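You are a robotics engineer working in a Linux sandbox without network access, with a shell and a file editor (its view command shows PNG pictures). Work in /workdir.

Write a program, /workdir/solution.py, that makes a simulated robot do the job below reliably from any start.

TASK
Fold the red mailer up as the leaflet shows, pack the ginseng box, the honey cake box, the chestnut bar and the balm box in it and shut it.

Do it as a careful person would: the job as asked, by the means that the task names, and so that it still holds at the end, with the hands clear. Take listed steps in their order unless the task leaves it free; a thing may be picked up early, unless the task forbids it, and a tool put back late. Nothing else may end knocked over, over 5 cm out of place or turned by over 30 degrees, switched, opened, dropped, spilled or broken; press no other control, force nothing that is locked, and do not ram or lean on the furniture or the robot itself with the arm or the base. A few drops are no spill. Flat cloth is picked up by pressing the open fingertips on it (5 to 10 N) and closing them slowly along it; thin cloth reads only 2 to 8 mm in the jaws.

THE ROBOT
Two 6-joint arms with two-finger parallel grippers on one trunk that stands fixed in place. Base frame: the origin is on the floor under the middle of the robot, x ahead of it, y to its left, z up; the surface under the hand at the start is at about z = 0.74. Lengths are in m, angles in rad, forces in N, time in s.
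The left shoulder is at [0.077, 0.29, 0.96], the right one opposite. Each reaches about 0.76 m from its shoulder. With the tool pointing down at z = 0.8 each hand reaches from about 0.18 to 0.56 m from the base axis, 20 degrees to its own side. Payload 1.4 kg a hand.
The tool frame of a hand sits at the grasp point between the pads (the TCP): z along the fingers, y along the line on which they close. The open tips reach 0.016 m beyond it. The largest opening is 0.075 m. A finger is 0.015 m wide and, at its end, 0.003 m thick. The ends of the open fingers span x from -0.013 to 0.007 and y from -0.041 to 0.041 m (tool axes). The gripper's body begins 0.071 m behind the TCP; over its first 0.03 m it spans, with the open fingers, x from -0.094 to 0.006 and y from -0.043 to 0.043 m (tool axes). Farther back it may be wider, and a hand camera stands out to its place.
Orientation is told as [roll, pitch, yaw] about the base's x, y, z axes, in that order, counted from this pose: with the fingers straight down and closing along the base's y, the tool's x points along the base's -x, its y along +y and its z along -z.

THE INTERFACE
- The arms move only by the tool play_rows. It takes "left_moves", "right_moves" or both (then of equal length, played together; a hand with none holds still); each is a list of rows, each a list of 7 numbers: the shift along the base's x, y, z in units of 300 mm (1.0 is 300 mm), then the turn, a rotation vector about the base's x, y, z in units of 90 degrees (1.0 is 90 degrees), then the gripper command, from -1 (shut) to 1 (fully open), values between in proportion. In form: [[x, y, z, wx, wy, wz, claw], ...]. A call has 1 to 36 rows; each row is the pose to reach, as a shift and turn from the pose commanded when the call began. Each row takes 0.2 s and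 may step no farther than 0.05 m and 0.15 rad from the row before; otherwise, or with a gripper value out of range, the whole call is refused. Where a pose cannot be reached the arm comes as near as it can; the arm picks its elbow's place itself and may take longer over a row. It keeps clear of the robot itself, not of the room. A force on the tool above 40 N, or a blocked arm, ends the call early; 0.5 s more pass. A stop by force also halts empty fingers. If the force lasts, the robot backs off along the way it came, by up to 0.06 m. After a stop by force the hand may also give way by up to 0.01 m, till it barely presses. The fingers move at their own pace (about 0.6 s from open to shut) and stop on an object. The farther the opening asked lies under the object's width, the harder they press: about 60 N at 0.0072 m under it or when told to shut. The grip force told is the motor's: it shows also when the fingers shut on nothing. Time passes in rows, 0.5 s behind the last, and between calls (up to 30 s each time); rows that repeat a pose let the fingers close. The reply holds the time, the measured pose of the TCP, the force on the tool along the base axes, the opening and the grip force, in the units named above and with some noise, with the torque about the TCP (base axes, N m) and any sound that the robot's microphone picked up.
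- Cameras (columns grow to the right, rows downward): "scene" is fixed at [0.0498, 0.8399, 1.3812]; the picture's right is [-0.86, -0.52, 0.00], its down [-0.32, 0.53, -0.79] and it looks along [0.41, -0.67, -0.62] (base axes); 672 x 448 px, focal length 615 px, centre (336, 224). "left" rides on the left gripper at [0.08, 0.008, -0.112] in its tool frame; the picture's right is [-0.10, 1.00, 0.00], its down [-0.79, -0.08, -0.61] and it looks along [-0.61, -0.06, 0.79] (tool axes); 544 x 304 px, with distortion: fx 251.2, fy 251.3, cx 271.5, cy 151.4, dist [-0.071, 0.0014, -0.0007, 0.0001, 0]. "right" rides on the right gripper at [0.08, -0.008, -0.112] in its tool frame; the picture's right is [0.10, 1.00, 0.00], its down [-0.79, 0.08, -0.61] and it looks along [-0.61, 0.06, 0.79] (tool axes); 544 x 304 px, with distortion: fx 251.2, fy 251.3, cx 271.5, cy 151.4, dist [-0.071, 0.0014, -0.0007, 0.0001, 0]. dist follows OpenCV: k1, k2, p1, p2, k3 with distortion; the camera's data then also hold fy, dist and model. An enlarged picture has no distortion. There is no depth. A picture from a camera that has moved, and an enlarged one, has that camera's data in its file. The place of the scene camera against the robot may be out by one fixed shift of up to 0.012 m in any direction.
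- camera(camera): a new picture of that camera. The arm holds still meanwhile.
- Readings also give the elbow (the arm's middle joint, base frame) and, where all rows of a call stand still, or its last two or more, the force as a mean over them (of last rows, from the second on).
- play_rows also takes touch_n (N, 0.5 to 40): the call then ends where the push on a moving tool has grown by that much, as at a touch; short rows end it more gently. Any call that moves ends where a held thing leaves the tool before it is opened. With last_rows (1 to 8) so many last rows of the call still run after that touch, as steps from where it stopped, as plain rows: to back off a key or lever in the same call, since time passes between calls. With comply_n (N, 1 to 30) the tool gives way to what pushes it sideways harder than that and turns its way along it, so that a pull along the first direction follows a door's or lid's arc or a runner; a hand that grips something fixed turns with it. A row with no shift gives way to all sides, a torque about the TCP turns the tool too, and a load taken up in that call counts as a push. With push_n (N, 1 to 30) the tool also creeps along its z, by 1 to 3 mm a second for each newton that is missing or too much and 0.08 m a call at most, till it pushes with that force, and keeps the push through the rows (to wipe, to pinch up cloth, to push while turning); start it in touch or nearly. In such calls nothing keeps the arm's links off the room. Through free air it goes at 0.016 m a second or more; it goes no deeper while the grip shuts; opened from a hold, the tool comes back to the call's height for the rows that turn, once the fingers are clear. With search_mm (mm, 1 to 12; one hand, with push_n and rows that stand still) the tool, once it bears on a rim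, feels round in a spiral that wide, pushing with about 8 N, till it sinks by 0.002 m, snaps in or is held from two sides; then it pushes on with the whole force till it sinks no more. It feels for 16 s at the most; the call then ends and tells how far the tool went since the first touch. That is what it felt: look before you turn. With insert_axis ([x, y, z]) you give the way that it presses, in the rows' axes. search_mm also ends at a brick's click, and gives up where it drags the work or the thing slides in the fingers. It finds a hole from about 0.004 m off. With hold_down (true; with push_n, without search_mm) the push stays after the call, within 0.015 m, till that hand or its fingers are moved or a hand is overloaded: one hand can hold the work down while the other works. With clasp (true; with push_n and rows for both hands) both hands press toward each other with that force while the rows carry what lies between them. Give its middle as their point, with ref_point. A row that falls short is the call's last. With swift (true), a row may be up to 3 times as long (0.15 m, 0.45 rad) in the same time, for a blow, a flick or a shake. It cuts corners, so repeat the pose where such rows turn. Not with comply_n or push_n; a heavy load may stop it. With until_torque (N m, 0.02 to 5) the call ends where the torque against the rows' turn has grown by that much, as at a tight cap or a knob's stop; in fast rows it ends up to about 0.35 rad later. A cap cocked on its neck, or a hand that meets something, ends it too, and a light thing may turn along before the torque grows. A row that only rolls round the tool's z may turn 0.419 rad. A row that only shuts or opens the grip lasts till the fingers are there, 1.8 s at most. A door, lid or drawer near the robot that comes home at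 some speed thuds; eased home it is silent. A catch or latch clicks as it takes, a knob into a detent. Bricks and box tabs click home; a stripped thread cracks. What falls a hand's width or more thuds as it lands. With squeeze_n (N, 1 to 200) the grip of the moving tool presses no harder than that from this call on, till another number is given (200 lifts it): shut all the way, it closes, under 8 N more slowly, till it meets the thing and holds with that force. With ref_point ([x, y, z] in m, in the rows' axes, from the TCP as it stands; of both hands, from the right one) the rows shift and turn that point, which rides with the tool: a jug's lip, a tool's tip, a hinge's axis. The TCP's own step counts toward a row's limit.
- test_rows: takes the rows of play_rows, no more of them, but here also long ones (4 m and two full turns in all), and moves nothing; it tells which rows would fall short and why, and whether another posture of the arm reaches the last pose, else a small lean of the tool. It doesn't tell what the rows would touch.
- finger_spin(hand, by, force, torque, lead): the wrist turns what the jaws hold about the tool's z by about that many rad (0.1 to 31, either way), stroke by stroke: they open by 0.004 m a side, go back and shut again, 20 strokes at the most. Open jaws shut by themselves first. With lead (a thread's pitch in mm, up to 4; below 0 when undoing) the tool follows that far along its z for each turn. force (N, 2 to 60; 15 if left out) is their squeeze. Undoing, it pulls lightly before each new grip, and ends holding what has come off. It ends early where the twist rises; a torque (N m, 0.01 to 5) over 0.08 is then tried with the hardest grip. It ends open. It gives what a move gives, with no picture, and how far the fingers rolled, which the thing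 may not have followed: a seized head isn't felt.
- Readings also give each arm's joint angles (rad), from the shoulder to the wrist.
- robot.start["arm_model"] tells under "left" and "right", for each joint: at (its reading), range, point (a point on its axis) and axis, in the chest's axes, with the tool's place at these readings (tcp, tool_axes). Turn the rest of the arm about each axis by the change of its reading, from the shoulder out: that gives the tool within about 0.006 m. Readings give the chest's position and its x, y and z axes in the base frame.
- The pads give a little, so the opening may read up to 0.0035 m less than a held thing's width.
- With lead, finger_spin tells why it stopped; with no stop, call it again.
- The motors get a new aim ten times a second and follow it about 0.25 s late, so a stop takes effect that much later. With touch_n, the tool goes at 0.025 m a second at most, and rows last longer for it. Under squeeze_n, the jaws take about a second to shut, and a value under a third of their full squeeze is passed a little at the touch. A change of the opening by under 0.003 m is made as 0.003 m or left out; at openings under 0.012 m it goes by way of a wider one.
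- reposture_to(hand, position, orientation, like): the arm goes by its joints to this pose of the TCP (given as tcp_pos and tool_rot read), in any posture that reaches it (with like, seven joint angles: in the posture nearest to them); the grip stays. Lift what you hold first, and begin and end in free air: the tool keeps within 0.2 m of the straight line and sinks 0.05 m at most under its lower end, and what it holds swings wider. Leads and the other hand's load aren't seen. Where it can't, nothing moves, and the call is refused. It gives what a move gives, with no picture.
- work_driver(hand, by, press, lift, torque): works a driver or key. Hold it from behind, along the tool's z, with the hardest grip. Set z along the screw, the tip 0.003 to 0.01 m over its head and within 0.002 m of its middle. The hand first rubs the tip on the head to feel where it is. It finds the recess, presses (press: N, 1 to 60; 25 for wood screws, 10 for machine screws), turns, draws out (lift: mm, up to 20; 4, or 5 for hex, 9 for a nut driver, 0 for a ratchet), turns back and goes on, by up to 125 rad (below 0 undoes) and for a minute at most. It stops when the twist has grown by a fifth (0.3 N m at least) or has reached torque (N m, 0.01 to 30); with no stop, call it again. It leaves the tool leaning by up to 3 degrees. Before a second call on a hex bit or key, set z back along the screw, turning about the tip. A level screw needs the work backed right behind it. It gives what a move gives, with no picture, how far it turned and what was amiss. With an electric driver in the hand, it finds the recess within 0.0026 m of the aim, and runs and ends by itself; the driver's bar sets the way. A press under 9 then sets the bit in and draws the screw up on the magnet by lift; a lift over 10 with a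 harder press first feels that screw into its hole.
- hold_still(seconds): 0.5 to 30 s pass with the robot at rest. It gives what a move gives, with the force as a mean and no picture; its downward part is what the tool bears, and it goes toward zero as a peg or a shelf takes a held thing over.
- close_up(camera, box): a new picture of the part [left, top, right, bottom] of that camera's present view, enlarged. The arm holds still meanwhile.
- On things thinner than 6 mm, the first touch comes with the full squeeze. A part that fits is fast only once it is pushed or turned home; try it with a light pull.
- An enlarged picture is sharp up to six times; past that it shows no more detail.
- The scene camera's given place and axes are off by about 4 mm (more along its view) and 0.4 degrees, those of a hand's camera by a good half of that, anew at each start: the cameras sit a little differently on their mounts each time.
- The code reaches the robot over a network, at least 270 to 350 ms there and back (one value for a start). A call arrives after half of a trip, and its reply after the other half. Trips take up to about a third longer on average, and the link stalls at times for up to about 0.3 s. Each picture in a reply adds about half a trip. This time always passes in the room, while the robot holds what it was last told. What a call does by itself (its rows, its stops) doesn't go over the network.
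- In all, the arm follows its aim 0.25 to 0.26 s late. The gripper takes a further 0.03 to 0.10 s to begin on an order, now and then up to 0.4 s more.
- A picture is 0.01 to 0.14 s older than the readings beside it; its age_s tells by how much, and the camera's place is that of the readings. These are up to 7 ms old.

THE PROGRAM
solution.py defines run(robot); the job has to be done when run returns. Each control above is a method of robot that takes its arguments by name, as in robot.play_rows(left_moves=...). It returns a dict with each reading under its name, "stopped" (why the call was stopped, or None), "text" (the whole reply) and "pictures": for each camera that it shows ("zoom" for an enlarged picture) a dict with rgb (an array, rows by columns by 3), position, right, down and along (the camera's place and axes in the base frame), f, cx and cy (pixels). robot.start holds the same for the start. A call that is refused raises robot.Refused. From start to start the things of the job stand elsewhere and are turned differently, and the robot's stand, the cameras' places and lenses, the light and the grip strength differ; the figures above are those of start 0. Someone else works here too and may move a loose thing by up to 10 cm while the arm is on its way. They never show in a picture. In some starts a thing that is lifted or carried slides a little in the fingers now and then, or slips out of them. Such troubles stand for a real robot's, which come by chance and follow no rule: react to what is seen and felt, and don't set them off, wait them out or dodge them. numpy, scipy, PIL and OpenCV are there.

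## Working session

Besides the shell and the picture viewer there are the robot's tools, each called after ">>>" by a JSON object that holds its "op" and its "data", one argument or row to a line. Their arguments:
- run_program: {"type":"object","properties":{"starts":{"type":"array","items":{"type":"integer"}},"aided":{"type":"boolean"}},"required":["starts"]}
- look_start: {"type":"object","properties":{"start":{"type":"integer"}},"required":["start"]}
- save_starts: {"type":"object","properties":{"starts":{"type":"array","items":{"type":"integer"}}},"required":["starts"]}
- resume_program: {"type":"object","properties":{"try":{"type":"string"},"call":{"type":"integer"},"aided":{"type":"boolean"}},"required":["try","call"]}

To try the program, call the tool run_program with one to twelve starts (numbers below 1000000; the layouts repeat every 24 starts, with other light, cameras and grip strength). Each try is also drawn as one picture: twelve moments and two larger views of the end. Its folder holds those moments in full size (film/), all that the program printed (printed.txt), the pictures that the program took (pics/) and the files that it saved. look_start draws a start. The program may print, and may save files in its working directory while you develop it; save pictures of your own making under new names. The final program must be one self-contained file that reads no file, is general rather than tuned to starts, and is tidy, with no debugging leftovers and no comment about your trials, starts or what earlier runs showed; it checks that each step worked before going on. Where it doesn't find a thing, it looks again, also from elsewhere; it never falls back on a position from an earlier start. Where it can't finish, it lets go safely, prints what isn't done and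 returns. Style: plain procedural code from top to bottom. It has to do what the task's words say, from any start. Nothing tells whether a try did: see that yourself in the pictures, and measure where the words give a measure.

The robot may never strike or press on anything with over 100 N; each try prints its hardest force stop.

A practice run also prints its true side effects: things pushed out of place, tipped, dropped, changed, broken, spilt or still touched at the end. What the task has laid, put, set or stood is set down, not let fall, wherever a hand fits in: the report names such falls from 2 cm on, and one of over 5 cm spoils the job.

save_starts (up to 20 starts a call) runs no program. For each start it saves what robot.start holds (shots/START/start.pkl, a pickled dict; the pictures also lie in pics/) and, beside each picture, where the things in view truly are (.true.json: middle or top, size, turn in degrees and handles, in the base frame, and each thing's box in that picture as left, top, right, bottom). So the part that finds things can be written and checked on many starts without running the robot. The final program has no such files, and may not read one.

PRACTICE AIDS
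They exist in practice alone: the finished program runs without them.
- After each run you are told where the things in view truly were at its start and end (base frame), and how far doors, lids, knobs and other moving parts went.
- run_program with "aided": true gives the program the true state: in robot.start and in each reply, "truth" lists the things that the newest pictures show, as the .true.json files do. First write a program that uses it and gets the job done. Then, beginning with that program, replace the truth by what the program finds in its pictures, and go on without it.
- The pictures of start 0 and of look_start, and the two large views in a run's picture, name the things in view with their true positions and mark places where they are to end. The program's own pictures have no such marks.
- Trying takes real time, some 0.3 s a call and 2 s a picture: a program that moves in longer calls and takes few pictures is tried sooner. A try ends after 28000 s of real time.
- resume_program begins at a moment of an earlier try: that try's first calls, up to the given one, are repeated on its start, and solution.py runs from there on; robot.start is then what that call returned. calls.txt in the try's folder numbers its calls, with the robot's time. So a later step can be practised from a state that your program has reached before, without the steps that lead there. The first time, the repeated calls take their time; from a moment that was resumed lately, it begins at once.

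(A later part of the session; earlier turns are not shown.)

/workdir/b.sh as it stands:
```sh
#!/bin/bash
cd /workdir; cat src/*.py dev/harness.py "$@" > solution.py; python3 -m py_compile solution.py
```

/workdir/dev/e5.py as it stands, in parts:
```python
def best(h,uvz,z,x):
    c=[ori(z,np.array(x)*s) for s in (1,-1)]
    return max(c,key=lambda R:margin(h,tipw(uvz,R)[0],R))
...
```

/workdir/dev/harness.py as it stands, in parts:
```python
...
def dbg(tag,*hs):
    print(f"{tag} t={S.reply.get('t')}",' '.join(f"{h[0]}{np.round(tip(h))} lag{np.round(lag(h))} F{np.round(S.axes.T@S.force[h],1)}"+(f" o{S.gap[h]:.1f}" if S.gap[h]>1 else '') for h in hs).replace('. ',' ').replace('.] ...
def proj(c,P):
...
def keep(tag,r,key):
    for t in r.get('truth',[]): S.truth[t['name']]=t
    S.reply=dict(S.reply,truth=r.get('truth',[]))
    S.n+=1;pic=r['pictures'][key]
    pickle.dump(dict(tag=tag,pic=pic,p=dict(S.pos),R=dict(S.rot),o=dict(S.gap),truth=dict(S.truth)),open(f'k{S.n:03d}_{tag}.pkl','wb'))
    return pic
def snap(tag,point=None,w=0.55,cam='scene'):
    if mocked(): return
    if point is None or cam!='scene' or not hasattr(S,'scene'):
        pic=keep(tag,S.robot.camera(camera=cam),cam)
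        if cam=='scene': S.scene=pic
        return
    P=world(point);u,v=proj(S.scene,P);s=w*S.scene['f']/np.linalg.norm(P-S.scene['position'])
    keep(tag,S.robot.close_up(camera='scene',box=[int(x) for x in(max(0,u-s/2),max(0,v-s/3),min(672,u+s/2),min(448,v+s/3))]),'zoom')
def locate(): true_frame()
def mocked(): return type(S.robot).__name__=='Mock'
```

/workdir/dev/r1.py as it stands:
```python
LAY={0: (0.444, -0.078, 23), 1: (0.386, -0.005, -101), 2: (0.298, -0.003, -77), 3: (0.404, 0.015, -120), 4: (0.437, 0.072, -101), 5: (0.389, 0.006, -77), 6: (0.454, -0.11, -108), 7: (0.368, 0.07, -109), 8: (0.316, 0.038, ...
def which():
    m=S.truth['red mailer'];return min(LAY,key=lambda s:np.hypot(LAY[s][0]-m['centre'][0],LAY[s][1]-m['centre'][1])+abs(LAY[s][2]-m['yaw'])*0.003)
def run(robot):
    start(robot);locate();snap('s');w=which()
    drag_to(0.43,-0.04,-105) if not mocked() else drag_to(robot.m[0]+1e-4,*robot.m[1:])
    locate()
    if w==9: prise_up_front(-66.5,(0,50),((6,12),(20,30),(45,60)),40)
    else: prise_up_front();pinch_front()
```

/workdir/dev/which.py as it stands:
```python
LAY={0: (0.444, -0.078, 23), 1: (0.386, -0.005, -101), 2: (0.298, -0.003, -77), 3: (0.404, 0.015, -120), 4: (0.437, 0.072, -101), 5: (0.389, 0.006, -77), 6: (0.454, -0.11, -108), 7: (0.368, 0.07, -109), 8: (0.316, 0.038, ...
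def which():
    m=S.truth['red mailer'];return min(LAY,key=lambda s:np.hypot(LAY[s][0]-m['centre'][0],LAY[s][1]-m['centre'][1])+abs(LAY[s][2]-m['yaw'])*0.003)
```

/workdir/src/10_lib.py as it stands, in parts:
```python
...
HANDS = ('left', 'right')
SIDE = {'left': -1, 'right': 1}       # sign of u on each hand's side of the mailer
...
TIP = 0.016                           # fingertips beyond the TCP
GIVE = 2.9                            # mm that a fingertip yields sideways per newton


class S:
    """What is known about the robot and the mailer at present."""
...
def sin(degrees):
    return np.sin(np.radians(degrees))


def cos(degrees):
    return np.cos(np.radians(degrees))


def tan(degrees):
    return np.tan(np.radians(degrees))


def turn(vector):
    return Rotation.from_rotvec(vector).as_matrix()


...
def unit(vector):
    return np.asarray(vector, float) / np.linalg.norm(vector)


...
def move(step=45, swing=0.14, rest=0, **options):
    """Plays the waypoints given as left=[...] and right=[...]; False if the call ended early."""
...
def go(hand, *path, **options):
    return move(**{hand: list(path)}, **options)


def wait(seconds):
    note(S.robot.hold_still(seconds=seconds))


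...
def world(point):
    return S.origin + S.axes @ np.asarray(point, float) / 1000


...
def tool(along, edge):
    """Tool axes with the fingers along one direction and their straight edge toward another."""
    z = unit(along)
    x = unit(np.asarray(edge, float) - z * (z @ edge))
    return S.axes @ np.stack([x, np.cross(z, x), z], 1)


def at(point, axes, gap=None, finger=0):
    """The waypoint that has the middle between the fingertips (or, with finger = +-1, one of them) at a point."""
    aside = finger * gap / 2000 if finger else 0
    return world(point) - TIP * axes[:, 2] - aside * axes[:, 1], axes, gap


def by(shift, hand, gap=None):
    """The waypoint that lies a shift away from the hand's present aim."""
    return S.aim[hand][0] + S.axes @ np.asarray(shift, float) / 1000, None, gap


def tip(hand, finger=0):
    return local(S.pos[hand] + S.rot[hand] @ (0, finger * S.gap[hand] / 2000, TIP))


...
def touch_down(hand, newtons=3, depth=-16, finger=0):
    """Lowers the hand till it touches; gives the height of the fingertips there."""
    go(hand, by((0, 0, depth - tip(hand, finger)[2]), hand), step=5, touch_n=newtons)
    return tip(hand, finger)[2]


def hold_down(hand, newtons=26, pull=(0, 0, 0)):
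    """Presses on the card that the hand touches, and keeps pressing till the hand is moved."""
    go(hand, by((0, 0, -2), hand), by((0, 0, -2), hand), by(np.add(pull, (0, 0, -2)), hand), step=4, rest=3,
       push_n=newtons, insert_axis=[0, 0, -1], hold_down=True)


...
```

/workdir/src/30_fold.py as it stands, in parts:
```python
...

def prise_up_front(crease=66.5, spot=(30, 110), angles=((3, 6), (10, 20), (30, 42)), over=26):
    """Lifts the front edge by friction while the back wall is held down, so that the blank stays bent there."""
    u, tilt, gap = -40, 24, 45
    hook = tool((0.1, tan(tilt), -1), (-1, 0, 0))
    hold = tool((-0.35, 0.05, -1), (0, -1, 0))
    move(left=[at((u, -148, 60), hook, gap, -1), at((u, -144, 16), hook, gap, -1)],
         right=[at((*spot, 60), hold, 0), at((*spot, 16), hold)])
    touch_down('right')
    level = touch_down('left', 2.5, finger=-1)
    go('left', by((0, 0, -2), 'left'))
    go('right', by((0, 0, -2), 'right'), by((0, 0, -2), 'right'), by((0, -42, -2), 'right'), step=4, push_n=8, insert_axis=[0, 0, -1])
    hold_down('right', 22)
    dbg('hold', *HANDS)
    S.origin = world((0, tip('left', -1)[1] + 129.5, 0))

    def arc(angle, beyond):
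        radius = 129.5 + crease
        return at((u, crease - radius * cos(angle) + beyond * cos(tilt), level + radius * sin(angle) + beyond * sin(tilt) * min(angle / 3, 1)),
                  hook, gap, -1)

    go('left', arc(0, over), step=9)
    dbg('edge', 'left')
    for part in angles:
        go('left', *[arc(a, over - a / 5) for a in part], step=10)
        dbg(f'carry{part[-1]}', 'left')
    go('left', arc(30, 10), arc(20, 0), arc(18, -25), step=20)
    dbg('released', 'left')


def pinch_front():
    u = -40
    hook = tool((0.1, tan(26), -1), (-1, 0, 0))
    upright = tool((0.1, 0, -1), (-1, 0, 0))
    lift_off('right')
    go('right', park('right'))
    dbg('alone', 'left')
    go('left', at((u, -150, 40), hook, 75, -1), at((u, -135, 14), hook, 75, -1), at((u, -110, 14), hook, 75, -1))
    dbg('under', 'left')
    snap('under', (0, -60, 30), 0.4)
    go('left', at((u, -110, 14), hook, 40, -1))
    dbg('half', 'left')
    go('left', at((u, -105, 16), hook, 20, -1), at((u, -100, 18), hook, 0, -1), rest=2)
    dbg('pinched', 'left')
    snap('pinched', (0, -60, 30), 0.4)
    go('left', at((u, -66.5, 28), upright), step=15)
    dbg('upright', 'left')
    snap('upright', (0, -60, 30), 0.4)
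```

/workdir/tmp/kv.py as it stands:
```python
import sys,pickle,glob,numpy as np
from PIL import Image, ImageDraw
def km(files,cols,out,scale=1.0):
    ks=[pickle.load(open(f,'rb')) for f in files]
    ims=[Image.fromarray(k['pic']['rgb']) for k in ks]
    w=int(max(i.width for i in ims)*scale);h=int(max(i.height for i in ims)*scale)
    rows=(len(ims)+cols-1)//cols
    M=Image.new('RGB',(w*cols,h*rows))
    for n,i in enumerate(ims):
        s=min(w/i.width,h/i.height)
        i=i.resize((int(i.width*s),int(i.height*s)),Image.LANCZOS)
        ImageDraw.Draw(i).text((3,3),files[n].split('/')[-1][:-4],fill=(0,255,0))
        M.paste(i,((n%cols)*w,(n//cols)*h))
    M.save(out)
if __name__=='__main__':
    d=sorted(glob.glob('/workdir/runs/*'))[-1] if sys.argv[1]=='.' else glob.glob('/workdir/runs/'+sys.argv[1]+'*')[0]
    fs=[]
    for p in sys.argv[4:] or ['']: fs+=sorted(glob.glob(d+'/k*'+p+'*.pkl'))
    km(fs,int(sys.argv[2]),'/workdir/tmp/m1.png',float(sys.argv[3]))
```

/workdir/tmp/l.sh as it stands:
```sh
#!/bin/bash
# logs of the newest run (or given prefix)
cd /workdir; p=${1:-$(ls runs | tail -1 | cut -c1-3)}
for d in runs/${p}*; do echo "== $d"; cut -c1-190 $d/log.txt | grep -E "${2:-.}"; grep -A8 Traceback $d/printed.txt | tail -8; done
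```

```bash
cd /workdir && tmp/l.sh "" "^(hold|edge|carry|rel|alone|under|half|pinch|upr|  )"; python3 tmp/kv.py . 3 0.6 under pinched upright
```

```text
== runs/026_start13
hold t=27.6 l[ -39 -122  5] lag[ 0 0 -1] F[-0.2 -1.8 4.4] o44.9 r[22 86 -1] lag[ 10 -18  0] F[ 7.5 2.4 21.3]  |M[-11. -18.   2.] -102
edge t=29.1 l[ -40 -107  3] lag[ 0 22 2] F[ 2.1 -14.2 21.4] o45.6  |M[-11.  -5.   2.] -102
carry6 t=30.7 l[ -42 -103  27] lag[ 2 18 9] F[ 1.3 -4.3 -0.7] o45.6 bw=6 fw=2 |M[-12.  -3.   8.] -103 tilt6
carry20 t=32.8 l[-38 -79 79] lag[-2 2 2] F[-1.1 0.6 -0.6] o45.2  |M[-13.  -4.   2.] -103
carry42 t=35.2 l[-41 -42 144] lag[ 1 -0 0] F[ 0.4 -0.8 0 ] o45.2  |M[-13.  -4.   2.] -103
released t=37.7 l[ -39 -123  55] lag[-1 0 1] F[-0.5 0.8 0.9] o45.2  |M[-13.  -4.   2.] -103
alone t=41.8 l[ -39 -123  55] lag[-1 1 1] F[ 0.2 -0.2 1 ] o45.2  |M[-13.  -4.   2.] -103
under t=43.4 l[-44 -78 29] lag[4 2 1] F[-1.1 -1.5 -0.1] o74.9  |M[-13.  -4.   2.] -103
half t=45.0 l[-42 -92 22] lag[ 2 -0 0] F[ 0.8 -0.9 0.6] o40.2  |M[-13.  -4.   2.] -103
pinched t=46.6 l[ -41 -100  18] lag[1 0 0] F[-0.1 1.3 0.9]  |M[-13.  -4.   2.] -103
upright t=48.8 l[-41 -68 28] lag[ 1 1 -0] F[-1.1 -1  0 ]  |M[-13.  -4.   2.] -103
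== runs/026_start14
hold t=29.2 l[ -43 -123  16] lag[ 0 -0 -1] F[-0.6 -2.4 6 ] o44.9 r[22 87 5] lag[ 9 -18 -1] F[ 5.5 3.7 22.5]  |M[-10. -16.   2.] -103
edge t=30.7 l[ -45 -106  13] lag[ 5 21 4] F[ 2 -12.3 19.3] o45.4  |M[-10.  -2.   2.] -103
carry6 t=32.3 l[ -44 -104  38] lag[ 4 19 9] F[-0.4 -4.1 -0.8] o45.4 bw=6 fw=2 |M[-10.  -2.   9.] -103 tilt6
carry20 t=34.4 l[-37 -78 90] lag[-3 1 2] F[ 0.2 0 -1 ] o44.9  |M[-10.  -2.   2.] -103
carry42 t=36.8 l[-40 -42 156] lag[-0 -0 -1] F[-0.6 -1.8 -0.5] o44.9  |M[-10.  -2.   2.] -103
released t=39.4 l[ -40 -122  66] lag[0 0 1] F[ 0.4 0.1 -1.5] o44.9  |M[-10.  -2.   2.] -103
alone t=43.4 l[ -40 -123  66] lag[0 0 0] F[ 1  0.1 -0.9] o44.9  |M[-10.  -2.   2.] -103
under t=44.9 l[-38 -75 31] lag[-2 -2 -1] F[-0.2 -0  0.2] o75.0  |M[-10.  -2.   2.] -103
half t=46.9 l[-38 -88 24] lag[-2 -4 -1] F[-0.2 -0.2 0.5] o40.0  |M[-10.  -2.   2.] -103
pinched t=48.5 l[ -38 -100  18] lag[-2 -0 0] F[-0.1 -0.1 -0.2]  |M[-10.  -2.   2.] -103
upright t=50.7 l[-40 -66 27] lag[-0 -1 1] F[-0.4 -1.2 0.3]  |M[-10.  -2.   2.] -103
== runs/026_start9
hold t=26.5 l[ -40 -125  15] lag[ 0 -0 -1] F[ 0.2 -2.6 6.6] o45.0 r[-11 25 -3] lag[ 11 -18  0] F[ 7.9 3.2 22.5]  |M[-11. -17.   1.] -104
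edge t=28.4 l[ -43 -104  10] lag[ 3 31 6] F[ 4.3 -14.8 25 ] o45.7  |M[-11.   0.   1.] -104
carry12 t=30.0 l[-41 -78 42] lag[1 5 2] F[-0.1 -0.7 -0.2] o45.0  |M[-14.   2.   1.] -105
carry30 t=31.2 l[-39 -72 61] lag[-1 2 0] F[-0.1 0.7 0.1] o45.0  |M[-14.   2.   1.] -105
carry60 t=32.9 l[-40 -53 82] lag[-0 1 -0] F[ 0.1 -1.3 -0.4] o45.0  |M[-14.   2.   1.] -105
released t=34.9 l[ -39 -128  24] lag[-1 -0 1] F[-0.3 -0.7 0.2] o45.0  |M[-14.   2.   1.] -105
Traceback (most recent call last):
  File "/workdir/tmp/kv.py", line 19, in <module>
    km(fs,int(sys.argv[2]),'/workdir/tmp/m1.png',float(sys.argv[3]))
    ~~^^^^^^^^^^^^^^^^^^^^^^^^^^^^^^^^^^^^^^^^^^^^^^^^^^^^^^^^^^^^^^
  File "/workdir/tmp/kv.py", line 6, in km
    w=int(max(i.width for i in ims)*scale);h=int(max(i.height for i in ims)*scale)
          ~~~^^^^^^^^^^^^^^^^^^^^^^
ValueError: max() iterable argument is empty
```

```bash
cd /workdir && cat >> dev/harness.py <<'EOF'
import glob,os,json
class Proxy:
    """records replies; on a resumed try serves the recorded ones first"""
    def __init__(s,robot):
        s.r=robot;s.Refused=robot.Refused;s.old=[];s.start=robot.start;s.f=open('rec.pkl','wb');s.i=open('rec.idx','w');s.n=0
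        if robot.start.get('t',0)>0.05:
            key=s.key(robot.start);best=None
            for d in sorted(glob.glob('/workdir/runs/*/rec.idx'),reverse=True)[:150]:
                for n,l in enumerate(open(d)):
                    k=json.loads(l)
                    if n and abs(k[0]-key[0])<0.06 and len(k)==len(key):
                        e=np.abs(np.subtract(k,key)).max()
                        if best is None or e<best[0]-1e-9: best=e,d,n
            f=open(best[1][:-3]+'pkl','rb');recs=[pickle.load(f) for _ in range(best[2]+1)]
            builtins.print('resumed',best,file=_LOG);s.start=recs[0][1];s.old=recs[1:]
        s.put('start',s.start)
    def key(s,r): return [r.get('t',0)]+[float(x) for h in HANDS for x in r.get(h+'_tcp_pos',[])]
    def put(s,name,r):
        pickle.dump((name,r),s.f);s.f.flush();s.i.write(json.dumps(s.key(r))+'\n');s.i.flush()
    def __getattr__(s,name):
        def call(**k):
            if s.old:
                n,r=s.old.pop(0)
                if n!=name: builtins.print('REPLAY MISMATCH',s.n,n,name,file=_LOG)
            else: r=getattr(s.r,name)(**k)
            s.n+=1;s.put(name,r);return r
        return call
_start=start
def start(robot): _start(robot if type(robot).__name__=='Mock' else Proxy(robot))
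def replaying(): return not mocked() and len(S.robot.old)>0
_print=print
def print(*a):
    if not (S.robot is not None and replaying()): _print(*a)
EOF
python3 - <<'EOF'
p='/workdir/dev/harness.py';s=open(p).read()
s=s.replace('''print(f"{tag} t={S.reply.get('t')}",''','''print(f"{tag} #{0 if mocked() else S.robot.n}",''')
s=s.replace("    S.n+=1;pic=r['pictures'][key]\n","    S.n+=1;pic=r['pictures'][key]\n    if replaying(): return pic\n")
open(p,'w').write(s)
p='/workdir/src/30_fold.py';s=open(p).read()
s=s.replace("""        dbg(f'carry{part[-1]}', 'left')
""","""        dbg(f'carry{part[-1]}', 'left')
        if part[-1] in WAITS:
            wait(2)
            dbg('waited', 'left')
""")
open(p,'w').write(s)
EOF
cat dev/which.py > dev/r1.py; cat >> dev/r1.py <<'EOF'
WAITS=(5,9)
def run(robot):
    start(robot);locate();snap('s');w=which()
    if w==9: prise_up_front(angles=[(a,) for a in (3,5,7,9,11,13,16,20)])
    else: prise_up_front(angles=[(3,6,10,20,30)],over=36)
EOF
sed -i 's/arc(a, over - a \/ 5) for a in part\], step=10)/arc(a, over - a \/ 5) for a in part], step=25)/' src/30_fold.py
./b.sh dev/r1.py
```

```text
(no output)
```

>>> {"op": "run_program", "data": {
  "starts": [13,9],
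  "aided": true
}}

```text
start 13: the program ran to its end; ended at 21 s after 10 calls; force stops 0; side effects: new year box back is still touched; picture: runs/027_start13/film.png
truly, at the start (base frame, m): red mailer middle [0.409, -0.024, 0.741], turned -96.0 degrees; ginseng box middle [0.357, 0.38, 0.749], turned 17.0 degrees; red mailer inside top [0.412, -0.024, 0.743], turned -96.0 degrees; honey cake box middle [0.482, 0.359, 0.749], turned -44.0 degrees; chestnut bar middle [0.397, -0.418, 0.748], turned -82.0 degrees; balm box middle [0.484, -0.366, 0.749], turned -136.0 degrees; red mailer left front ear middle [0.326, 0.12, 0.741], turned to -0.0 degrees (shut 90.0, open 0.0); red mailer left outer wall middle [0.423, 0.115, 0.741], turned to 0.0 degrees (shut 90.0, open 0.0); red mailer front wall middle [0.311, -0.014, 0.741], turned to 0.0 degrees (shut 90.0, open 0.0); red mailer left wall top middle [0.426, 0.15, 0.741], turned to 0.0 degrees (shut 90.0, open 0.0); red mailer right front ear middle [0.299, -0.148, 0.741], turned to -0.0 degrees (shut 90.0, open 0.0); red mailer left inner wall middle [0.43, 0.184, 0.741], turned to 0.0 degrees (shut 90.0, open 0.0); red mailer right outer wall middle [0.394, -0.163, 0.741], turned to 0.0 degrees (shut 90.0, open 0.0); red mailer right wall top middle [0.391, -0.198, 0.741], turned to 0.0 degrees (shut 90.0, open 0.0); red mailer right inner wall middle [0.387, -0.232, 0.741], turned to 0.0 degrees (shut 90.0, open 0.0); red mailer left back ear middle [0.518, 0.1, 0.741], turned to 0.0 degrees (shut 90.0, open 0.0)
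truly, at the end (base frame, m): red mailer middle [0.394, -0.013, 0.742], turned -97.0 degrees; ginseng box middle [0.357, 0.38, 0.749], turned 17.0 degrees; red mailer inside top [0.398, -0.014, 0.743], turned -97.0 degrees; honey cake box middle [0.482, 0.359, 0.749], turned -44.0 degrees; chestnut bar middle [0.397, -0.418, 0.748], turned -82.0 degrees; balm box middle [0.484, -0.366, 0.749], turned -136.0 degrees; red mailer back wall middle [0.492, -0.024, 0.741], turned to 0.1 degrees (shut 90.0, open 0.0); red mailer front wall middle [0.297, -0.002, 0.742], turned to -0.3 degrees (shut 90.0, open 0.0); red mailer lid middle [0.588, -0.035, 0.741], turned to 0.0 degrees (shut 90.0, open 0.0); red mailer right back ear middle [0.475, -0.158, 0.742], turned to 0.1 degrees (shut 90.0, open 0.0); red mailer right lid wing middle [0.575, -0.155, 0.742], turned to 0.1 degrees (shut 90.0, open 0.0); red mailer left front ear middle [0.314, 0.132, 0.742], turned to 0.0 degrees (shut 90.0, open 0.0); red mailer right outer wall middle [0.378, -0.152, 0.742], turned to 0.0 degrees (shut 90.0, open 0.0); red mailer right wall top middle [0.374, -0.187, 0.742], turned to -0.0 degrees (shut 90.0, open 0.0); red mailer left back ear middle [0.506, 0.11, 0.742], turned to 0.0 degrees (shut 90.0, open 0.0); red mailer right front ear middle [0.283, -0.136, 0.742], turned to 0.0 degrees (shut 90.0, open 0.0)
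truly, parts that move: red mailer left front ear turns from 90 (shut) to 0 (open) degrees: -0 at the start, -0 to -0 on the way, 0 at the end; red mailer left outer wall turns from 90 (shut) to 0 (open) degrees: 0 at the start, 0 to 0 on the way, 0 at the end; red mailer front wall turns from 90 (shut) to 0 (open) degrees: 0 at the start, -0.3 to 0 on the way, -0.3 at the end; red mailer left wall top turns from 90 (shut) to 0 (open) degrees: 0 at the start, 0 to 0 on the way, 0 at the end; red mailer right front ear turns from 90 (shut) to 0 (open) degrees: -0 at the start, -0 to -0 on the way, 0 at the end; red mailer left inner wall turns from 90 (shut) to 0 (open) degrees: 0 at the start, 0 to 0 on the way, 0 at the end; red mailer right outer wall turns from 90 (shut) to 0 (open) degrees: 0 at the start, 0 to 0 on the way, 0 at the end; red mailer right wall top turns from 90 (shut) to 0 (open) degrees: 0 at the start, 0 to 0 on the way, -0 at the end

start 9: the program ran to its end; ended at 33 s after 19 calls; force stops 0; side effects: new year box back is still touched; picture: runs/027_start9/film.png
truly, at the start (base frame, m): red mailer middle [0.415, -0.005, 0.741], turned -101.0 degrees; ginseng box middle [0.297, 0.29, 0.749], turned 129.0 degrees; red mailer inside top [0.419, -0.006, 0.743], turned -101.0 degrees; honey cake box middle [0.5, 0.316, 0.749], turned 163.0 degrees; chestnut bar middle [0.397, -0.38, 0.748], turned -159.0 degrees; balm box middle [0.519, -0.28, 0.749], turned -86.0 degrees; red mailer left front ear middle [0.345, 0.145, 0.741], turned to -0.0 degrees (shut 90.0, open 0.0); red mailer left wall top middle [0.448, 0.166, 0.741], turned to 0.0 degrees (shut 90.0, open 0.0); red mailer left outer wall middle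 [0.441, 0.132, 0.741], turned to 0.0 degrees (shut 90.0, open 0.0); red mailer left inner wall middle [0.454, 0.2, 0.741], turned to 0.0 degrees (shut 90.0, open 0.0); red mailer right front ear middle [0.295, -0.12, 0.741], turned to -0.0 degrees (shut 90.0, open 0.0); red mailer right wall top middle [0.382, -0.177, 0.741], turned to 0.0 degrees (shut 90.0, open 0.0); red mailer right outer wall middle [0.389, -0.143, 0.741], turned to 0.0 degrees (shut 90.0, open 0.0); red mailer right inner wall middle [0.376, -0.211, 0.741], turned to 0.0 degrees (shut 90.0, open 0.0); red mailer front wall middle [0.319, 0.013, 0.741], turned to 0.0 degrees (shut 90.0, open 0.0); red mailer left back ear middle [0.535, 0.109, 0.741], turned to 0.0 degrees (shut 90.0, open 0.0)
truly, at the end (base frame, m): red mailer middle [0.403, 0.011, 0.742], turned -103.0 degrees; ginseng box middle [0.297, 0.29, 0.749], turned 129.0 degrees; red mailer inside top [0.407, 0.01, 0.743], turned -103.0 degrees; honey cake box middle [0.5, 0.316, 0.749], turned 163.0 degrees; chestnut bar middle [0.397, -0.38, 0.748], turned -159.0 degrees; balm box middle [0.519, -0.28, 0.749], turned -86.0 degrees; red mailer back wall middle [0.499, -0.011, 0.741], turned to 0.1 degrees (shut 90.0, open 0.0); red mailer front wall middle [0.307, 0.032, 0.742], turned to 0.8 degrees (shut 90.0, open 0.0); red mailer lid middle [0.593, -0.032, 0.741], turned to 0.0 degrees (shut 90.0, open 0.0); red mailer right back ear middle [0.468, -0.142, 0.742], turned to 0.1 degrees (shut 90.0, open 0.0); red mailer left front ear middle [0.338, 0.163, 0.742], turned to -0.1 degrees (shut 90.0, open 0.0); red mailer right lid wing middle [0.568, -0.15, 0.742], turned to 0.1 degrees (shut 90.0, open 0.0); red mailer right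 outer wall middle [0.372, -0.126, 0.742], turned to 0.4 degrees (shut 90.0, open 0.0); red mailer left back ear middle [0.527, 0.121, 0.742], turned to 0.0 degrees (shut 90.0, open 0.0); red mailer right wall top middle [0.365, -0.16, 0.742], turned to -0.0 degrees (shut 90.0, open 0.0); red mailer left outer wall middle [0.433, 0.147, 0.742], turned to 0.3 degrees (shut 90.0, open 0.0)
truly, parts that move: red mailer left front ear turns from 90 (shut) to 0 (open) degrees: -0 at the start, -0.1 to -0 on the way, -0.1 at the end; red mailer left wall top turns from 90 (shut) to 0 (open) degrees: 0 at the start, 0 to 0 on the way, 0 at the end; red mailer left outer wall turns from 90 (shut) to 0 (open) degrees: 0 at the start, 0 to 0.4 on the way, 0.3 at the end; red mailer left inner wall turns from 90 (shut) to 0 (open) degrees: 0 at the start, 0 to 0 on the way, 0 at the end; red mailer right front ear turns from 90 (shut) to 0 (open) degrees: -0 at the start, -0 to -0 on the way, -0 at the end; red mailer right wall top turns from 90 (shut) to 0 (open) degrees: 0 at the start, 0 to 0 on the way, -0 at the end; red mailer right outer wall turns from 90 (shut) to 0 (open) degrees: 0 at the start, 0 to 0.6 on the way, 0.4 at the end; red mailer right inner wall turns from 90 (shut) to 0 (open) degrees: 0 at the start, 0 to 0 on the way, 0 at the end
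```

```bash
cd /workdir && tmp/l.sh
```

```text
== runs/027_start13
hold #7 l[ -39 -124  6] lag[ 0 -0 -2] F[ 1.3 -2.4 4.7] o44.1 r[21 88 -0] lag[ 9 -21  1] F[ 7.4 3.1 21.2]  |M[ -9. -16.   2.] -97
edge #8 l[ -40 -106  3] lag[-0 30 4] F[ 1.7 -17.9 28.6] o44.5  |M[-9. -2.  2.] -97
carry30 #9 l[-41 -56 116] lag[1 1 1] F[ 0.1 -0.5 -0.3] o44.1  |M[-9. -2.  2.] -97
released #10 l[ -41 -122  57] lag[ 1 -0 0] F[0.9 0.5 1.8] o44.1  |M[-9. -2.  2.] -97
== runs/027_start9
hold #7 l[ -41 -125  15] lag[-0 0 -2] F[-0.5 -0.3 5.5] o43.9 r[20 86 -3] lag[ 9 -19  1] F[ 8.1 3.1 21.7]  |M[-10. -15.   2.] -102
edge #8 l[ -44 -105  12] lag[ 4 20 4] F[ 3 -12.7 23.5] o44.3  |M[-11.   0.   2.] -102
carry3 #9 l[ -45 -104  27] lag[ 5 19 9] F[ 1.2 -5  0 ] o44.3 bw=4 |M[-12.   1.   6.] -103 tilt4
carry5 #10 l[ -45 -104  34] lag[ 5 18 9] F[-0.3 -3.2 -1 ] o44.3 bw=5 fw=2 |M[-12.   1.   8.] -103 tilt5
waited #11 l[ -45 -104  34] lag[ 5 18 9] F[-0.7 -4 -1.2] o44.3 bw=5 fw=2 |M[-12.   1.   8.] -103 tilt5
carry7 #12 l[-41 -92 45] lag[1 7 4] F[ 0.3 -0.1 -1.1] o43.9  |M[-12.   1.   2.] -103
carry9 #13 l[-39 -85 54] lag[-1 0 2] F[-0 -0.4 -0.1] o43.9  |M[-12.   1.   2.] -103
waited #14 l[-39 -85 54] lag[-1 0 2] F[-0.5 0.3 -0.8] o43.9  |M[-12.   1.   2.] -103
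carry11 #15 l[-40 -84 62] lag[-0 -0 1] F[ 0.5 -0.2 -0.8] o43.9  |M[-12.   1.   2.] -103
carry13 #16 l[-41 -82 68] lag[ 1 -0 1] F[-0.1 1.4 -0.1] o43.9  |M[-12.   1.   2.] -103
carry16 #17 l[-41 -80 78] lag[ 1 -0 1] F[-0.1 -0.6 -0.4] o43.9  |M[-12.   1.   2.] -103
carry20 #18 l[-41 -77 91] lag[ 1 -0 1] F[-0.3 -0.4 0 ] o43.9  |M[-12.   1.   2.] -103
released #19 l[ -42 -125  65] lag[2 3 1] F[ 0.2 0.9 -0.1] o43.9  |M[-13.   1.   2.] -103
```

```bash
cd /workdir
python3 - <<'EOF'
p='/workdir/src/10_lib.py';s=open(p).read()
s=s.replace('''def by(shift''','''def strained(hand, waypoint, force):
    """The aim that makes the soft wrist exert a force (N, mailer's axes) while it stands at a waypoint."""
    position, axes, gap = waypoint
    force, end = S.axes @ force, position + TIP * axes[:, 2]
    wrist = position - axes @ (0.044, 0, 0.166)
    across = unit(np.cross((0, 0, 1), wrist - (0.06, -0.3 * SIDE[hand], 0)))
    link = unit(axes[:, 2] - across * (across @ axes[:, 2]))
    for axis, pivot, stiffness in ((np.cross(link, across), wrist, 15), (across, wrist - 0.074 * link, 14)):
        spin = turn(axis * (axis @ np.cross(end - pivot, force)) / stiffness)
        position, axes = pivot + spin @ (position - pivot), spin @ axes
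    return position + force / 2500, axes, gap


def by(shift''')
s=s.replace("GIVE = 2.9                            # mm that a fingertip yields sideways per newton\n","")
open(p,'w').write(s)
p='/workdir/src/30_fold.py';s=open(p).read()
a=s.index("def prise_up_front");b=s.index("def pinch_front")
s=s[:a]+'''def prise_up_front(crease=66.5, spot=(30, 110), angles=((3, 6), (10, 20), (30, 42)), over=10, need=1.6):
    """Lifts the front edge by friction while the back wall is held down, so that the blank stays bent there."""
    u, tilt, gap = -30, 18, 45
    hook = tool((0.1, tan(tilt), -1), (-1, 0.2, 0))
    hold = tool((-0.35, 0.05, -1), (0.3, -1, 0))
    move(left=[at((u, -148, 60), hook, gap, -1), at((u, -144, 16), hook, gap, -1)],
         right=[at((*spot, 60), hold, 0), at((*spot, 16), hold)])
    touch_down('right')
    level = touch_down('left', 2.5, finger=-1)
    go('left', by((0, 0, -2), 'left'))
    go('right', by((0, 0, -2), 'right'), by((0, 0, -2), 'right'), by((8, -42, -2), 'right'), step=4, push_n=8, insert_axis=[0, 0, -1])
    hold_down('right', 26)
    dbg('hold', *HANDS)
    S.origin = world((0, tip('left', -1)[1] + 129.5, 0))

    def arc(angle, along, across=0, sink=0):
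        radius = 129.5 + crease
        force = (0, along * cos(angle) + across * sin(angle), across * cos(angle) - along * sin(angle))
        return strained('left', at((u, crease - radius * cos(angle), level - sink + radius * sin(angle)), hook, gap, -1), force)

    go('left', arc(0, over, sink=2), step=12)
    dbg('edge', 'left')
    for part in angles:
        go('left', *[arc(a, over * np.interp(a, (15, 45), (1, 0.7)), need * min(a / 12, 1)) for a in part], step=12)
        dbg(f'carry{part[-1]}', 'left')
    go('left', arc(30, 4), arc(20, 1), arc(18, -4), step=20)
    dbg('released', 'left')


'''+s[b:]
open(p,'w').write(s)
EOF
cat dev/which.py > dev/r1.py; cat >> dev/r1.py <<'EOF'
def run(robot):
    start(robot);locate();snap('s');w=which()
    A=[(a,) for a in (3,6,9,12,16,22,30,42)]
    if w==9: prise_up_front(angles=A,over=10)
    else: prise_up_front(angles=A,over=13)
    pinch_front()
EOF
./b.sh dev/r1.py;  python3 dev/mock.py 0.409 -0.024 -96
```

```text
(0.409, -0.024, -96.0)
  time 37
```

>>> {"op": "run_program", "data": {
  "starts": [13,9],
  "aided": true
}}

```text
start 13: the program ran to its end; ended at 41 s after 26 calls; force stops 0; side effects: none; picture: runs/028_start13/film.png
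truly, at the start (base frame, m): red mailer middle [0.409, -0.024, 0.741], turned -96.0 degrees; ginseng box middle [0.357, 0.38, 0.749], turned 17.0 degrees; red mailer inside top [0.412, -0.024, 0.743], turned -96.0 degrees; honey cake box middle [0.482, 0.359, 0.749], turned -44.0 degrees; chestnut bar middle [0.397, -0.418, 0.748], turned -82.0 degrees; balm box middle [0.484, -0.366, 0.749], turned -136.0 degrees; red mailer left front ear middle [0.326, 0.12, 0.741], turned to -0.0 degrees (shut 90.0, open 0.0); red mailer left outer wall middle [0.423, 0.115, 0.741], turned to 0.0 degrees (shut 90.0, open 0.0); red mailer front wall middle [0.311, -0.014, 0.741], turned to 0.0 degrees (shut 90.0, open 0.0); red mailer left wall top middle [0.426, 0.15, 0.741], turned to 0.0 degrees (shut 90.0, open 0.0); red mailer right front ear middle [0.299, -0.148, 0.741], turned to -0.0 degrees (shut 90.0, open 0.0); red mailer left inner wall middle [0.43, 0.184, 0.741], turned to 0.0 degrees (shut 90.0, open 0.0); red mailer right outer wall middle [0.394, -0.163, 0.741], turned to 0.0 degrees (shut 90.0, open 0.0); red mailer right wall top middle [0.391, -0.198, 0.741], turned to 0.0 degrees (shut 90.0, open 0.0); red mailer right inner wall middle [0.387, -0.232, 0.741], turned to 0.0 degrees (shut 90.0, open 0.0); red mailer left back ear middle [0.518, 0.1, 0.741], turned to 0.0 degrees (shut 90.0, open 0.0)
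truly, at the end (base frame, m): red mailer middle [0.394, -0.018, 0.742], turned -97.0 degrees; ginseng box middle [0.357, 0.38, 0.749], turned 17.0 degrees; red mailer inside top [0.398, -0.018, 0.743], turned -97.0 degrees; honey cake box middle [0.482, 0.359, 0.749], turned -44.0 degrees; chestnut bar middle [0.397, -0.418, 0.748], turned -82.0 degrees; balm box middle [0.484, -0.366, 0.749], turned -136.0 degrees; red mailer front wall middle [0.297, -0.006, 0.742], turned to 0.8 degrees (shut 90.0, open 0.0); red mailer left front ear middle [0.314, 0.127, 0.742], turned to -0.0 degrees (shut 90.0, open 0.0); red mailer left outer wall middle [0.411, 0.121, 0.742], turned to 0.2 degrees (shut 90.0, open 0.0); red mailer right front ear middle [0.282, -0.14, 0.742], turned to -0.0 degrees (shut 90.0, open 0.0); red mailer left wall top middle [0.415, 0.156, 0.742], turned to 0.0 degrees (shut 90.0, open 0.0); red mailer back wall middle [0.492, -0.03, 0.742], turned to -0.0 degrees (shut 90.0, open 0.0); red mailer right outer wall middle [0.378, -0.157, 0.742], turned to 0.4 degrees (shut 90.0, open 0.0); red mailer left inner wall middle [0.419, 0.19, 0.742], turned to -0.0 degrees (shut 90.0, open 0.0); red mailer left back ear middle [0.506, 0.104, 0.742], turned to 0.0 degrees (shut 90.0, open 0.0); red mailer right wall top middle [0.373, -0.192, 0.742], turned to -0.0 degrees (shut 90.0, open 0.0)
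truly, parts that move: red mailer left front ear turns from 90 (shut) to 0 (open) degrees: -0 at the start, -0 to -0 on the way, -0 at the end; red mailer left outer wall turns from 90 (shut) to 0 (open) degrees: 0 at the start, 0 to 0.2 on the way, 0.2 at the end; red mailer front wall turns from 90 (shut) to 0 (open) degrees: 0 at the start, 0 to 1.6 on the way, 0.8 at the end; red mailer left wall top turns from 90 (shut) to 0 (open) degrees: 0 at the start, 0 to 0 on the way, 0 at the end; red mailer right front ear turns from 90 (shut) to 0 (open) degrees: -0 at the start, -0 to -0 on the way, -0 at the end; red mailer left inner wall turns from 90 (shut) to 0 (open) degrees: 0 at the start, 0 to 0 on the way, -0 at the end; red mailer right outer wall turns from 90 (shut) to 0 (open) degrees: 0 at the start, 0 to 0.5 on the way, 0.4 at the end; red mailer right wall top turns from 90 (shut) to 0 (open) degrees: 0 at the start, 0 to 0 on the way, -0 at the end

start 9: the program ran to its end; ended at 41 s after 26 calls; force stops 0; side effects: none; picture: runs/028_start9/film.png
truly, at the start (base frame, m): red mailer middle [0.415, -0.005, 0.741], turned -101.0 degrees; ginseng box middle [0.297, 0.29, 0.749], turned 129.0 degrees; red mailer inside top [0.419, -0.006, 0.743], turned -101.0 degrees; honey cake box middle [0.5, 0.316, 0.749], turned 163.0 degrees; chestnut bar middle [0.397, -0.38, 0.748], turned -159.0 degrees; balm box middle [0.519, -0.28, 0.749], turned -86.0 degrees; red mailer left front ear middle [0.345, 0.145, 0.741], turned to -0.0 degrees (shut 90.0, open 0.0); red mailer left wall top middle [0.448, 0.166, 0.741], turned to 0.0 degrees (shut 90.0, open 0.0); red mailer left outer wall middle [0.441, 0.132, 0.741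], turned to 0.0 degrees (shut 90.0, open 0.0); red mailer left inner wall middle [0.454, 0.2, 0.741], turned to 0.0 degrees (shut 90.0, open 0.0); red mailer right front ear middle [0.295, -0.12, 0.741], turned to -0.0 degrees (shut 90.0, open 0.0); red mailer right wall top middle [0.382, -0.177, 0.741], turned to 0.0 degrees (shut 90.0, open 0.0); red mailer right outer wall middle [0.389, -0.143, 0.741], turned to 0.0 degrees (shut 90.0, open 0.0); red mailer right inner wall middle [0.376, -0.211, 0.741], turned to 0.0 degrees (shut 90.0, open 0.0); red mailer front wall middle [0.319, 0.013, 0.741], turned to 0.0 degrees (shut 90.0, open 0.0); red mailer left back ear middle [0.535, 0.109, 0.741], turned to 0.0 degrees (shut 90.0, open 0.0)
truly, at the end (base frame, m): red mailer middle [0.402, 0.003, 0.742], turned -102.0 degrees; ginseng box middle [0.297, 0.29, 0.749], turned 129.0 degrees; red mailer inside top [0.406, 0.002, 0.743], turned -102.0 degrees; honey cake box middle [0.5, 0.316, 0.749], turned 163.0 degrees; chestnut bar middle [0.397, -0.38, 0.748], turned -159.0 degrees; balm box middle [0.519, -0.28, 0.749], turned -86.0 degrees; red mailer front wall middle [0.307, 0.023, 0.742], turned to 0.3 degrees (shut 90.0, open 0.0); red mailer left front ear middle [0.335, 0.155, 0.742], turned to -0.0 degrees (shut 90.0, open 0.0); red mailer left outer wall middle [0.431, 0.14, 0.742], turned to 0.1 degrees (shut 90.0, open 0.0); red mailer left wall top middle [0.438, 0.174, 0.742], turned to 0.0 degrees (shut 90.0, open 0.0); red mailer back wall middle [0.498, -0.017, 0.741], turned to 0.0 degrees (shut 90.0, open 0.0); red mailer left inner wall middle [0.445, 0.208, 0.742], turned to -0.0 degrees (shut 90.0, open 0.0); red mailer right front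 ear middle [0.28, -0.109, 0.742], turned to -0.0 degrees (shut 90.0, open 0.0); red mailer left back ear middle [0.525, 0.115, 0.742], turned to 0.0 degrees (shut 90.0, open 0.0); red mailer right outer wall middle [0.374, -0.134, 0.742], turned to 0.2 degrees (shut 90.0, open 0.0); red mailer right wall top middle [0.367, -0.168, 0.742], turned to -0.0 degrees (shut 90.0, open 0.0)
truly, parts that move: red mailer left front ear turns from 90 (shut) to 0 (open) degrees: -0 at the start, -0.1 to -0 on the way, -0 at the end; red mailer left wall top turns from 90 (shut) to 0 (open) degrees: 0 at the start, 0 to 0 on the way, 0 at the end; red mailer left outer wall turns from 90 (shut) to 0 (open) degrees: 0 at the start, 0 to 0.8 on the way, 0.1 at the end; red mailer left inner wall turns from 90 (shut) to 0 (open) degrees: 0 at the start, 0 to 0 on the way, -0 at the end; red mailer right front ear turns from 90 (shut) to 0 (open) degrees: -0 at the start, -0 to -0 on the way, -0 at the end; red mailer right wall top turns from 90 (shut) to 0 (open) degrees: 0 at the start, 0 to 0 on the way, -0 at the end; red mailer right outer wall turns from 90 (shut) to 0 (open) degrees: 0 at the start, 0 to 1.3 on the way, 0.2 at the end; red mailer right inner wall turns from 90 (shut) to 0 (open) degrees: 0 at the start, 0 to 0 on the way, 0 at the end
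```

```bash
cd /workdir && tmp/l.sh
```

```text
== runs/028_start13
hold #7 l[ -24 -124  5] lag[ 0 -0 -2] F[ 0.6 -1.7 4.6] o44.1 r[30 89 -1] lag[ 9 -20  2] F[ 7.7 1.7 25.1]  |M[ -3. -15.   2.] -97
edge #8 l[ -22 -100  5] lag[ 9 28 13] F[ -0.1 -11.9  9.5] o44.9  |M[-4. -1.  2.] -97
carry3 #9 l[ -22 -100  14] lag[ 9 28 16] F[-0.8 -8.9 -0.5] o44.9 bw=2 |M[-4. -1.  4.] -97 tilt2
carry6 #10 l[-23 -99 24] lag[ 9 28 16] F[ 0 -7.8 0.7] o44.9 bw=5 fw=2 |M[-4. -1.  7.] -97 tilt5
carry9 #11 l[-17 -80 43] lag[ 3 10 7] F[ 0.1 0.8 -0.2] o44.1  |M[-4. -1.  2.] -97
carry12 #12 l[-12 -70 57] lag[-2 1 2] F[ 0.6 0.1 -0.2] o44.1  |M[-4. -1.  2.] -97
carry16 #13 l[-12 -66 70] lag[-2 -1 2] F[ 0.1 -0.3 -0.2] o44.1  |M[-4. -1.  2.] -97
carry22 #14 l[-14 -61 88] lag[ 0 -2 1] F[-0.2 0.3 -1.1] o44.1  |M[-4. -1.  2.] -97
carry30 #15 l[-15 -54 111] lag[ 0 -1 0] F[0.3 0.1 0.6] o44.1  |M[-4. -1.  2.] -97
carry42 #16 l[-17 -39 141] lag[-0 1 -0] F[ 0.9 -0.2 -0.6] o44.1  |M[-4. -1.  2.] -97
released #17 l[ -28 -108  67] lag[-2 -1 -3] F[ 1.4 -0.8 0.1] o44.1  |M[-4. -1.  2.] -97
alone #19 l[ -28 -109  66] lag[-2 -1 -2] F[0.4 0 0.5] o44.1  |M[-4. -1.  2.] -97
under #20 l[-41 -77 33] lag[ 1 0 -3] F[-0.6 -1.2 -0.2] o74.9  |M[-4. -1.  2.] -97
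half #22 l[-38 -92 26] lag[-2 -1 -3] F[-0.3 0.7 1 ] o39.8  |M[-4. -1.  2.] -97
pinched #23 l[-39 -99 19] lag[-1 -1 -1] F[-0.5 -0.5 0.1]  |M[-4. -1.  2.] -97
upright #25 l[-41 -67 29] lag[ 1 0 -1] F[-0.9 -1.2 -0.4]  |M[-4. -1.  2.] -97
== runs/028_start9
hold #7 l[ -26 -124  12] lag[ 0 -0 -1] F[ 0.1 -1.2 8.5] o43.9 r[27 86 -4] lag[ 11 -20  3] F[ 7.6 2.4 24.1]  |M[ -4. -14.   2.] -101
edge #8 l[ -28 -106  13] lag[13 29 10] F[ 1 -9.8 10.3] o44.6  |M[-4.  1.  2.] -101
carry3 #9 l[ -28 -105  21] lag[13 28 14] F[-1 -7.8 -0.2] o44.6 bw=2 |M[-6.  2.  4.] -102 tilt2
carry6 #10 l[ -29 -103  32] lag[13 28 13] F[-0.7 -6.9 -1.2] o44.6 bw=5 fw=1 |M[-6.  2.  7.] -102 tilt5
carry9 #11 l[ -29 -103  42] lag[14 28 14] F[-0.9 -6.8 -0.4] o44.6 bw=7 fw=2 row=1 |M[-6.  2. 10.] -102 tilt7
carry12 #12 l[ -29 -100  51] lag[14 28 14] F[-1.4 -7.9 -1 ] o44.6 bw=10 fw=4 row=1 |M[-6.  3. 13.] -102 tilt10
carry16 #13 l[-15 -73 77] lag[0 3 1] F[-1.2 -1.1 0.6] o43.9  |M[-6.  2.  2.] -102
carry22 #14 l[-16 -69 94] lag[0 2 2] F[-1.1 -0.3 -0.4] o43.9  |M[-6.  2.  2.] -102
carry30 #15 l[-17 -60 116] lag[0 2 2] F[ 0.4 0.9 -1.6] o43.9  |M[-6.  2.  2.] -102
carry42 #16 l[-19 -40 148] lag[1 0 0] F[ 1.4 1.1 -0.7] o43.9  |M[-6.  2.  2.] -102
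released #17 l[ -30 -110  70] lag[ 0 -0 0] F[-0.5 -0.7 1.1] o43.9  |M[-6.  2.  2.] -102
alone #19 l[ -30 -110  71] lag[-0 -0 -0] F[-0.6 0.4 -0.1] o43.9  |M[-5.  1.  2.] -102
under #20 l[-41 -75 31] lag[ 1 -1 -0] F[ 0.4 -0.4 0.1] o74.9  |M[-5.  1.  2.] -102
half #22 l[-39 -92 23] lag[-1 0 -0] F[0.2 1.3 0.3] o39.6  |M[-5.  1.  2.] -102
pinched #23 l[ -40 -100  18] lag[-0 -0 0] F[-0.1 0.4 -0.5]  |M[-5.  1.  2.] -102
upright #25 l[-39 -67 28] lag[-1 0 -0] F[-0.2 -2.6 0.3]  |M[-5.  1.  2.] -102
```

```bash
cd /workdir && cat > tmp/rec.py <<'EOF'
import pickle,numpy as np
from scipy.spatial.transform import Rotation as Rot
DOWN=np.diag([-1.,1,-1])
def load(d):
    f=open(d+'/rec.pkl','rb');o=[]
    while 1:
        try:o.append(pickle.load(f))
        except EOFError:return o
def pose(r,h): return np.array(r[h+'_tcp_pos']),Rot.from_euler('xyz',r[h+'_tool_rot']).as_matrix()@DOWN
EOF
python3 - <<'EOF'
import sys;sys.path.insert(0,'/workdir/tmp')
from rec import *
np.set_printoptions(precision=2,suppress=True,linewidth=200)
for d,rng in (('028_start9',range(7,13)),('028_start13',range(7,11)),('027_start9',range(7,12))):
    R=load('/workdir/runs/'+d);print(d)
    for i in rng:
        r=R[i][1];t={x['name'][11:]:x for x in r['truth'] if x['name'].startswith('red')}
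        p,A=pose(r,'left');tip=(p+A@(0,-r['left_opening']/2,.016))*1e3
        bw=t['back wall']['now'];fw=t['front wall']['now'] if 'front wall' in t else np.nan
        z=133*np.sin(np.radians(bw))+63*np.sin(np.radians(bw+fw))
        print(i,tip-(0,0,740),'bw',bw,'fw',fw,'edge z %.1f'%z,'diff %.1f'%(tip[2]-740-z),'tilt',np.degrees(np.arcsin(A[:2,2])),r['left_ft_force'],r['left_torque'])
print(R[8][1]['truth'][0]);print([x for x in R[8][1]['truth'] if 'front wall' in x['name']])
EOF
```

```text
028_start9
7 [279.05  52.17   4.59] bw -0.0 fw -0.0 edge z -0.0 diff 4.6 tilt [16.74 -8.42] [-1.2, 0.1, 8.5] [0.01, 0.19, 0.02]
8 [282.34  53.13   5.55] bw -0.0 fw -0.0 edge z -0.0 diff 5.5 tilt [17.3 -8.3] [-9.8, 0.9, 10.3] [0.14, 0.47, 0.03]
9 [283.45  52.97  13.92] bw 2.0 fw 0.1 edge z 7.0 diff 7.0 tilt [17.28 -8.69] [-7.5, 2.5, -0.2] [0.03, 0.15, 0.03]
10 [284.59  52.95  24.74] bw 4.8 fw 1.4 edge z 17.9 diff 6.8 tilt [17.17 -8.82] [-6.6, 2.0, -1.2] [0.03, 0.1, 0.08]
11 [285.55  53.19  34.27] bw 7.3 fw 2.5 edge z 27.6 diff 6.6 tilt [17.15 -8.58] [-6.5, 2.2, -0.4] [0.05, 0.16, 0.04]
12 [287.59  52.94  43.94] bw 9.7 fw 3.6 edge z 36.9 diff 7.0 tilt [17.28 -8.58] [-7.5, 2.9, -1.0] [0.01, 0.13, 0.01]
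028_start13
7 [268.71  19.35  -2.41] bw -0.0 fw -0.0 edge z -0.0 diff -2.4 tilt [17.26 -7.1 ] [-1.8, -0.4, 4.6] [0.04, 0.12, 0.03]
8 [277.37  15.76  -2.78] bw -0.0 fw -0.0 edge z -0.0 diff -2.8 tilt [19.16 -7.87] [-11.8, 1.3, 9.5] [0.11, 0.43, 0.08]
9 [277.27  15.51   5.8 ] bw 2.1 fw 0.2 edge z 7.4 diff -1.6 tilt [19.21 -8.12] [-8.8, 1.7, -0.5] [0.05, 0.16, 0.04]
10 [278.26  15.87  16.3 ] bw 4.7 fw 1.6 edge z 17.8 diff -1.5 tilt [19.2  -8.15] [-7.8, 0.8, 0.7] [0.01, 0.2, 0.04]
027_start9
7 [280.4   62.6    5.96] bw -0.0 fw -0.0 edge z -0.0 diff 6.0 tilt [22.65 -9.27] [-0.2, 0.5, 5.5] [0.03, 0.09, 0.0]
8 [284.22  65.75   4.22] bw 0.0 fw -0.1 edge z -0.1 diff 4.3 tilt [17.96 -8.11] [-13.0, -0.5, 23.5] [0.21, 0.72, 0.09]
9 [285.72  66.09  19.44] bw 3.5 fw 0.9 edge z 13.0 diff 6.5 tilt [18.24 -8.42] [-5.1, -0.2, 0.0] [-0.03, 0.09, 0.01]
10 [286.03  65.83  26.44] bw 5.4 fw 1.6 edge z 20.2 diff 6.2 tilt [18.26 -8.32] [-3.1, 0.9, -1.0] [-0.01, 0.05, -0.01]
11 [286.03  65.93  26.44] bw 5.4 fw 1.6 edge z 20.2 diff 6.2 tilt [18.26 -8.32] [-3.8, 1.5, -1.2] [0.01, 0.09, -0.03]
{'name': 'red mailer', 'centre': [0.402, 0.009, 0.742], 'size': [0.216, 0.133, 0.003], 'yaw': -102.0, 'tilt': 0, 'foot_top_z': [0.74, 0.743]}
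[{'name': 'red mailer front wall', 'centre': [0.307, 0.03, 0.742], 'moves': 'turns', 'axis': [0.21, 0.98, 0.0], 'pivot': [0.337, 0.023, 0.742], 'now': -0.1, 'shut_open': [90.0, 0.0]}]
```

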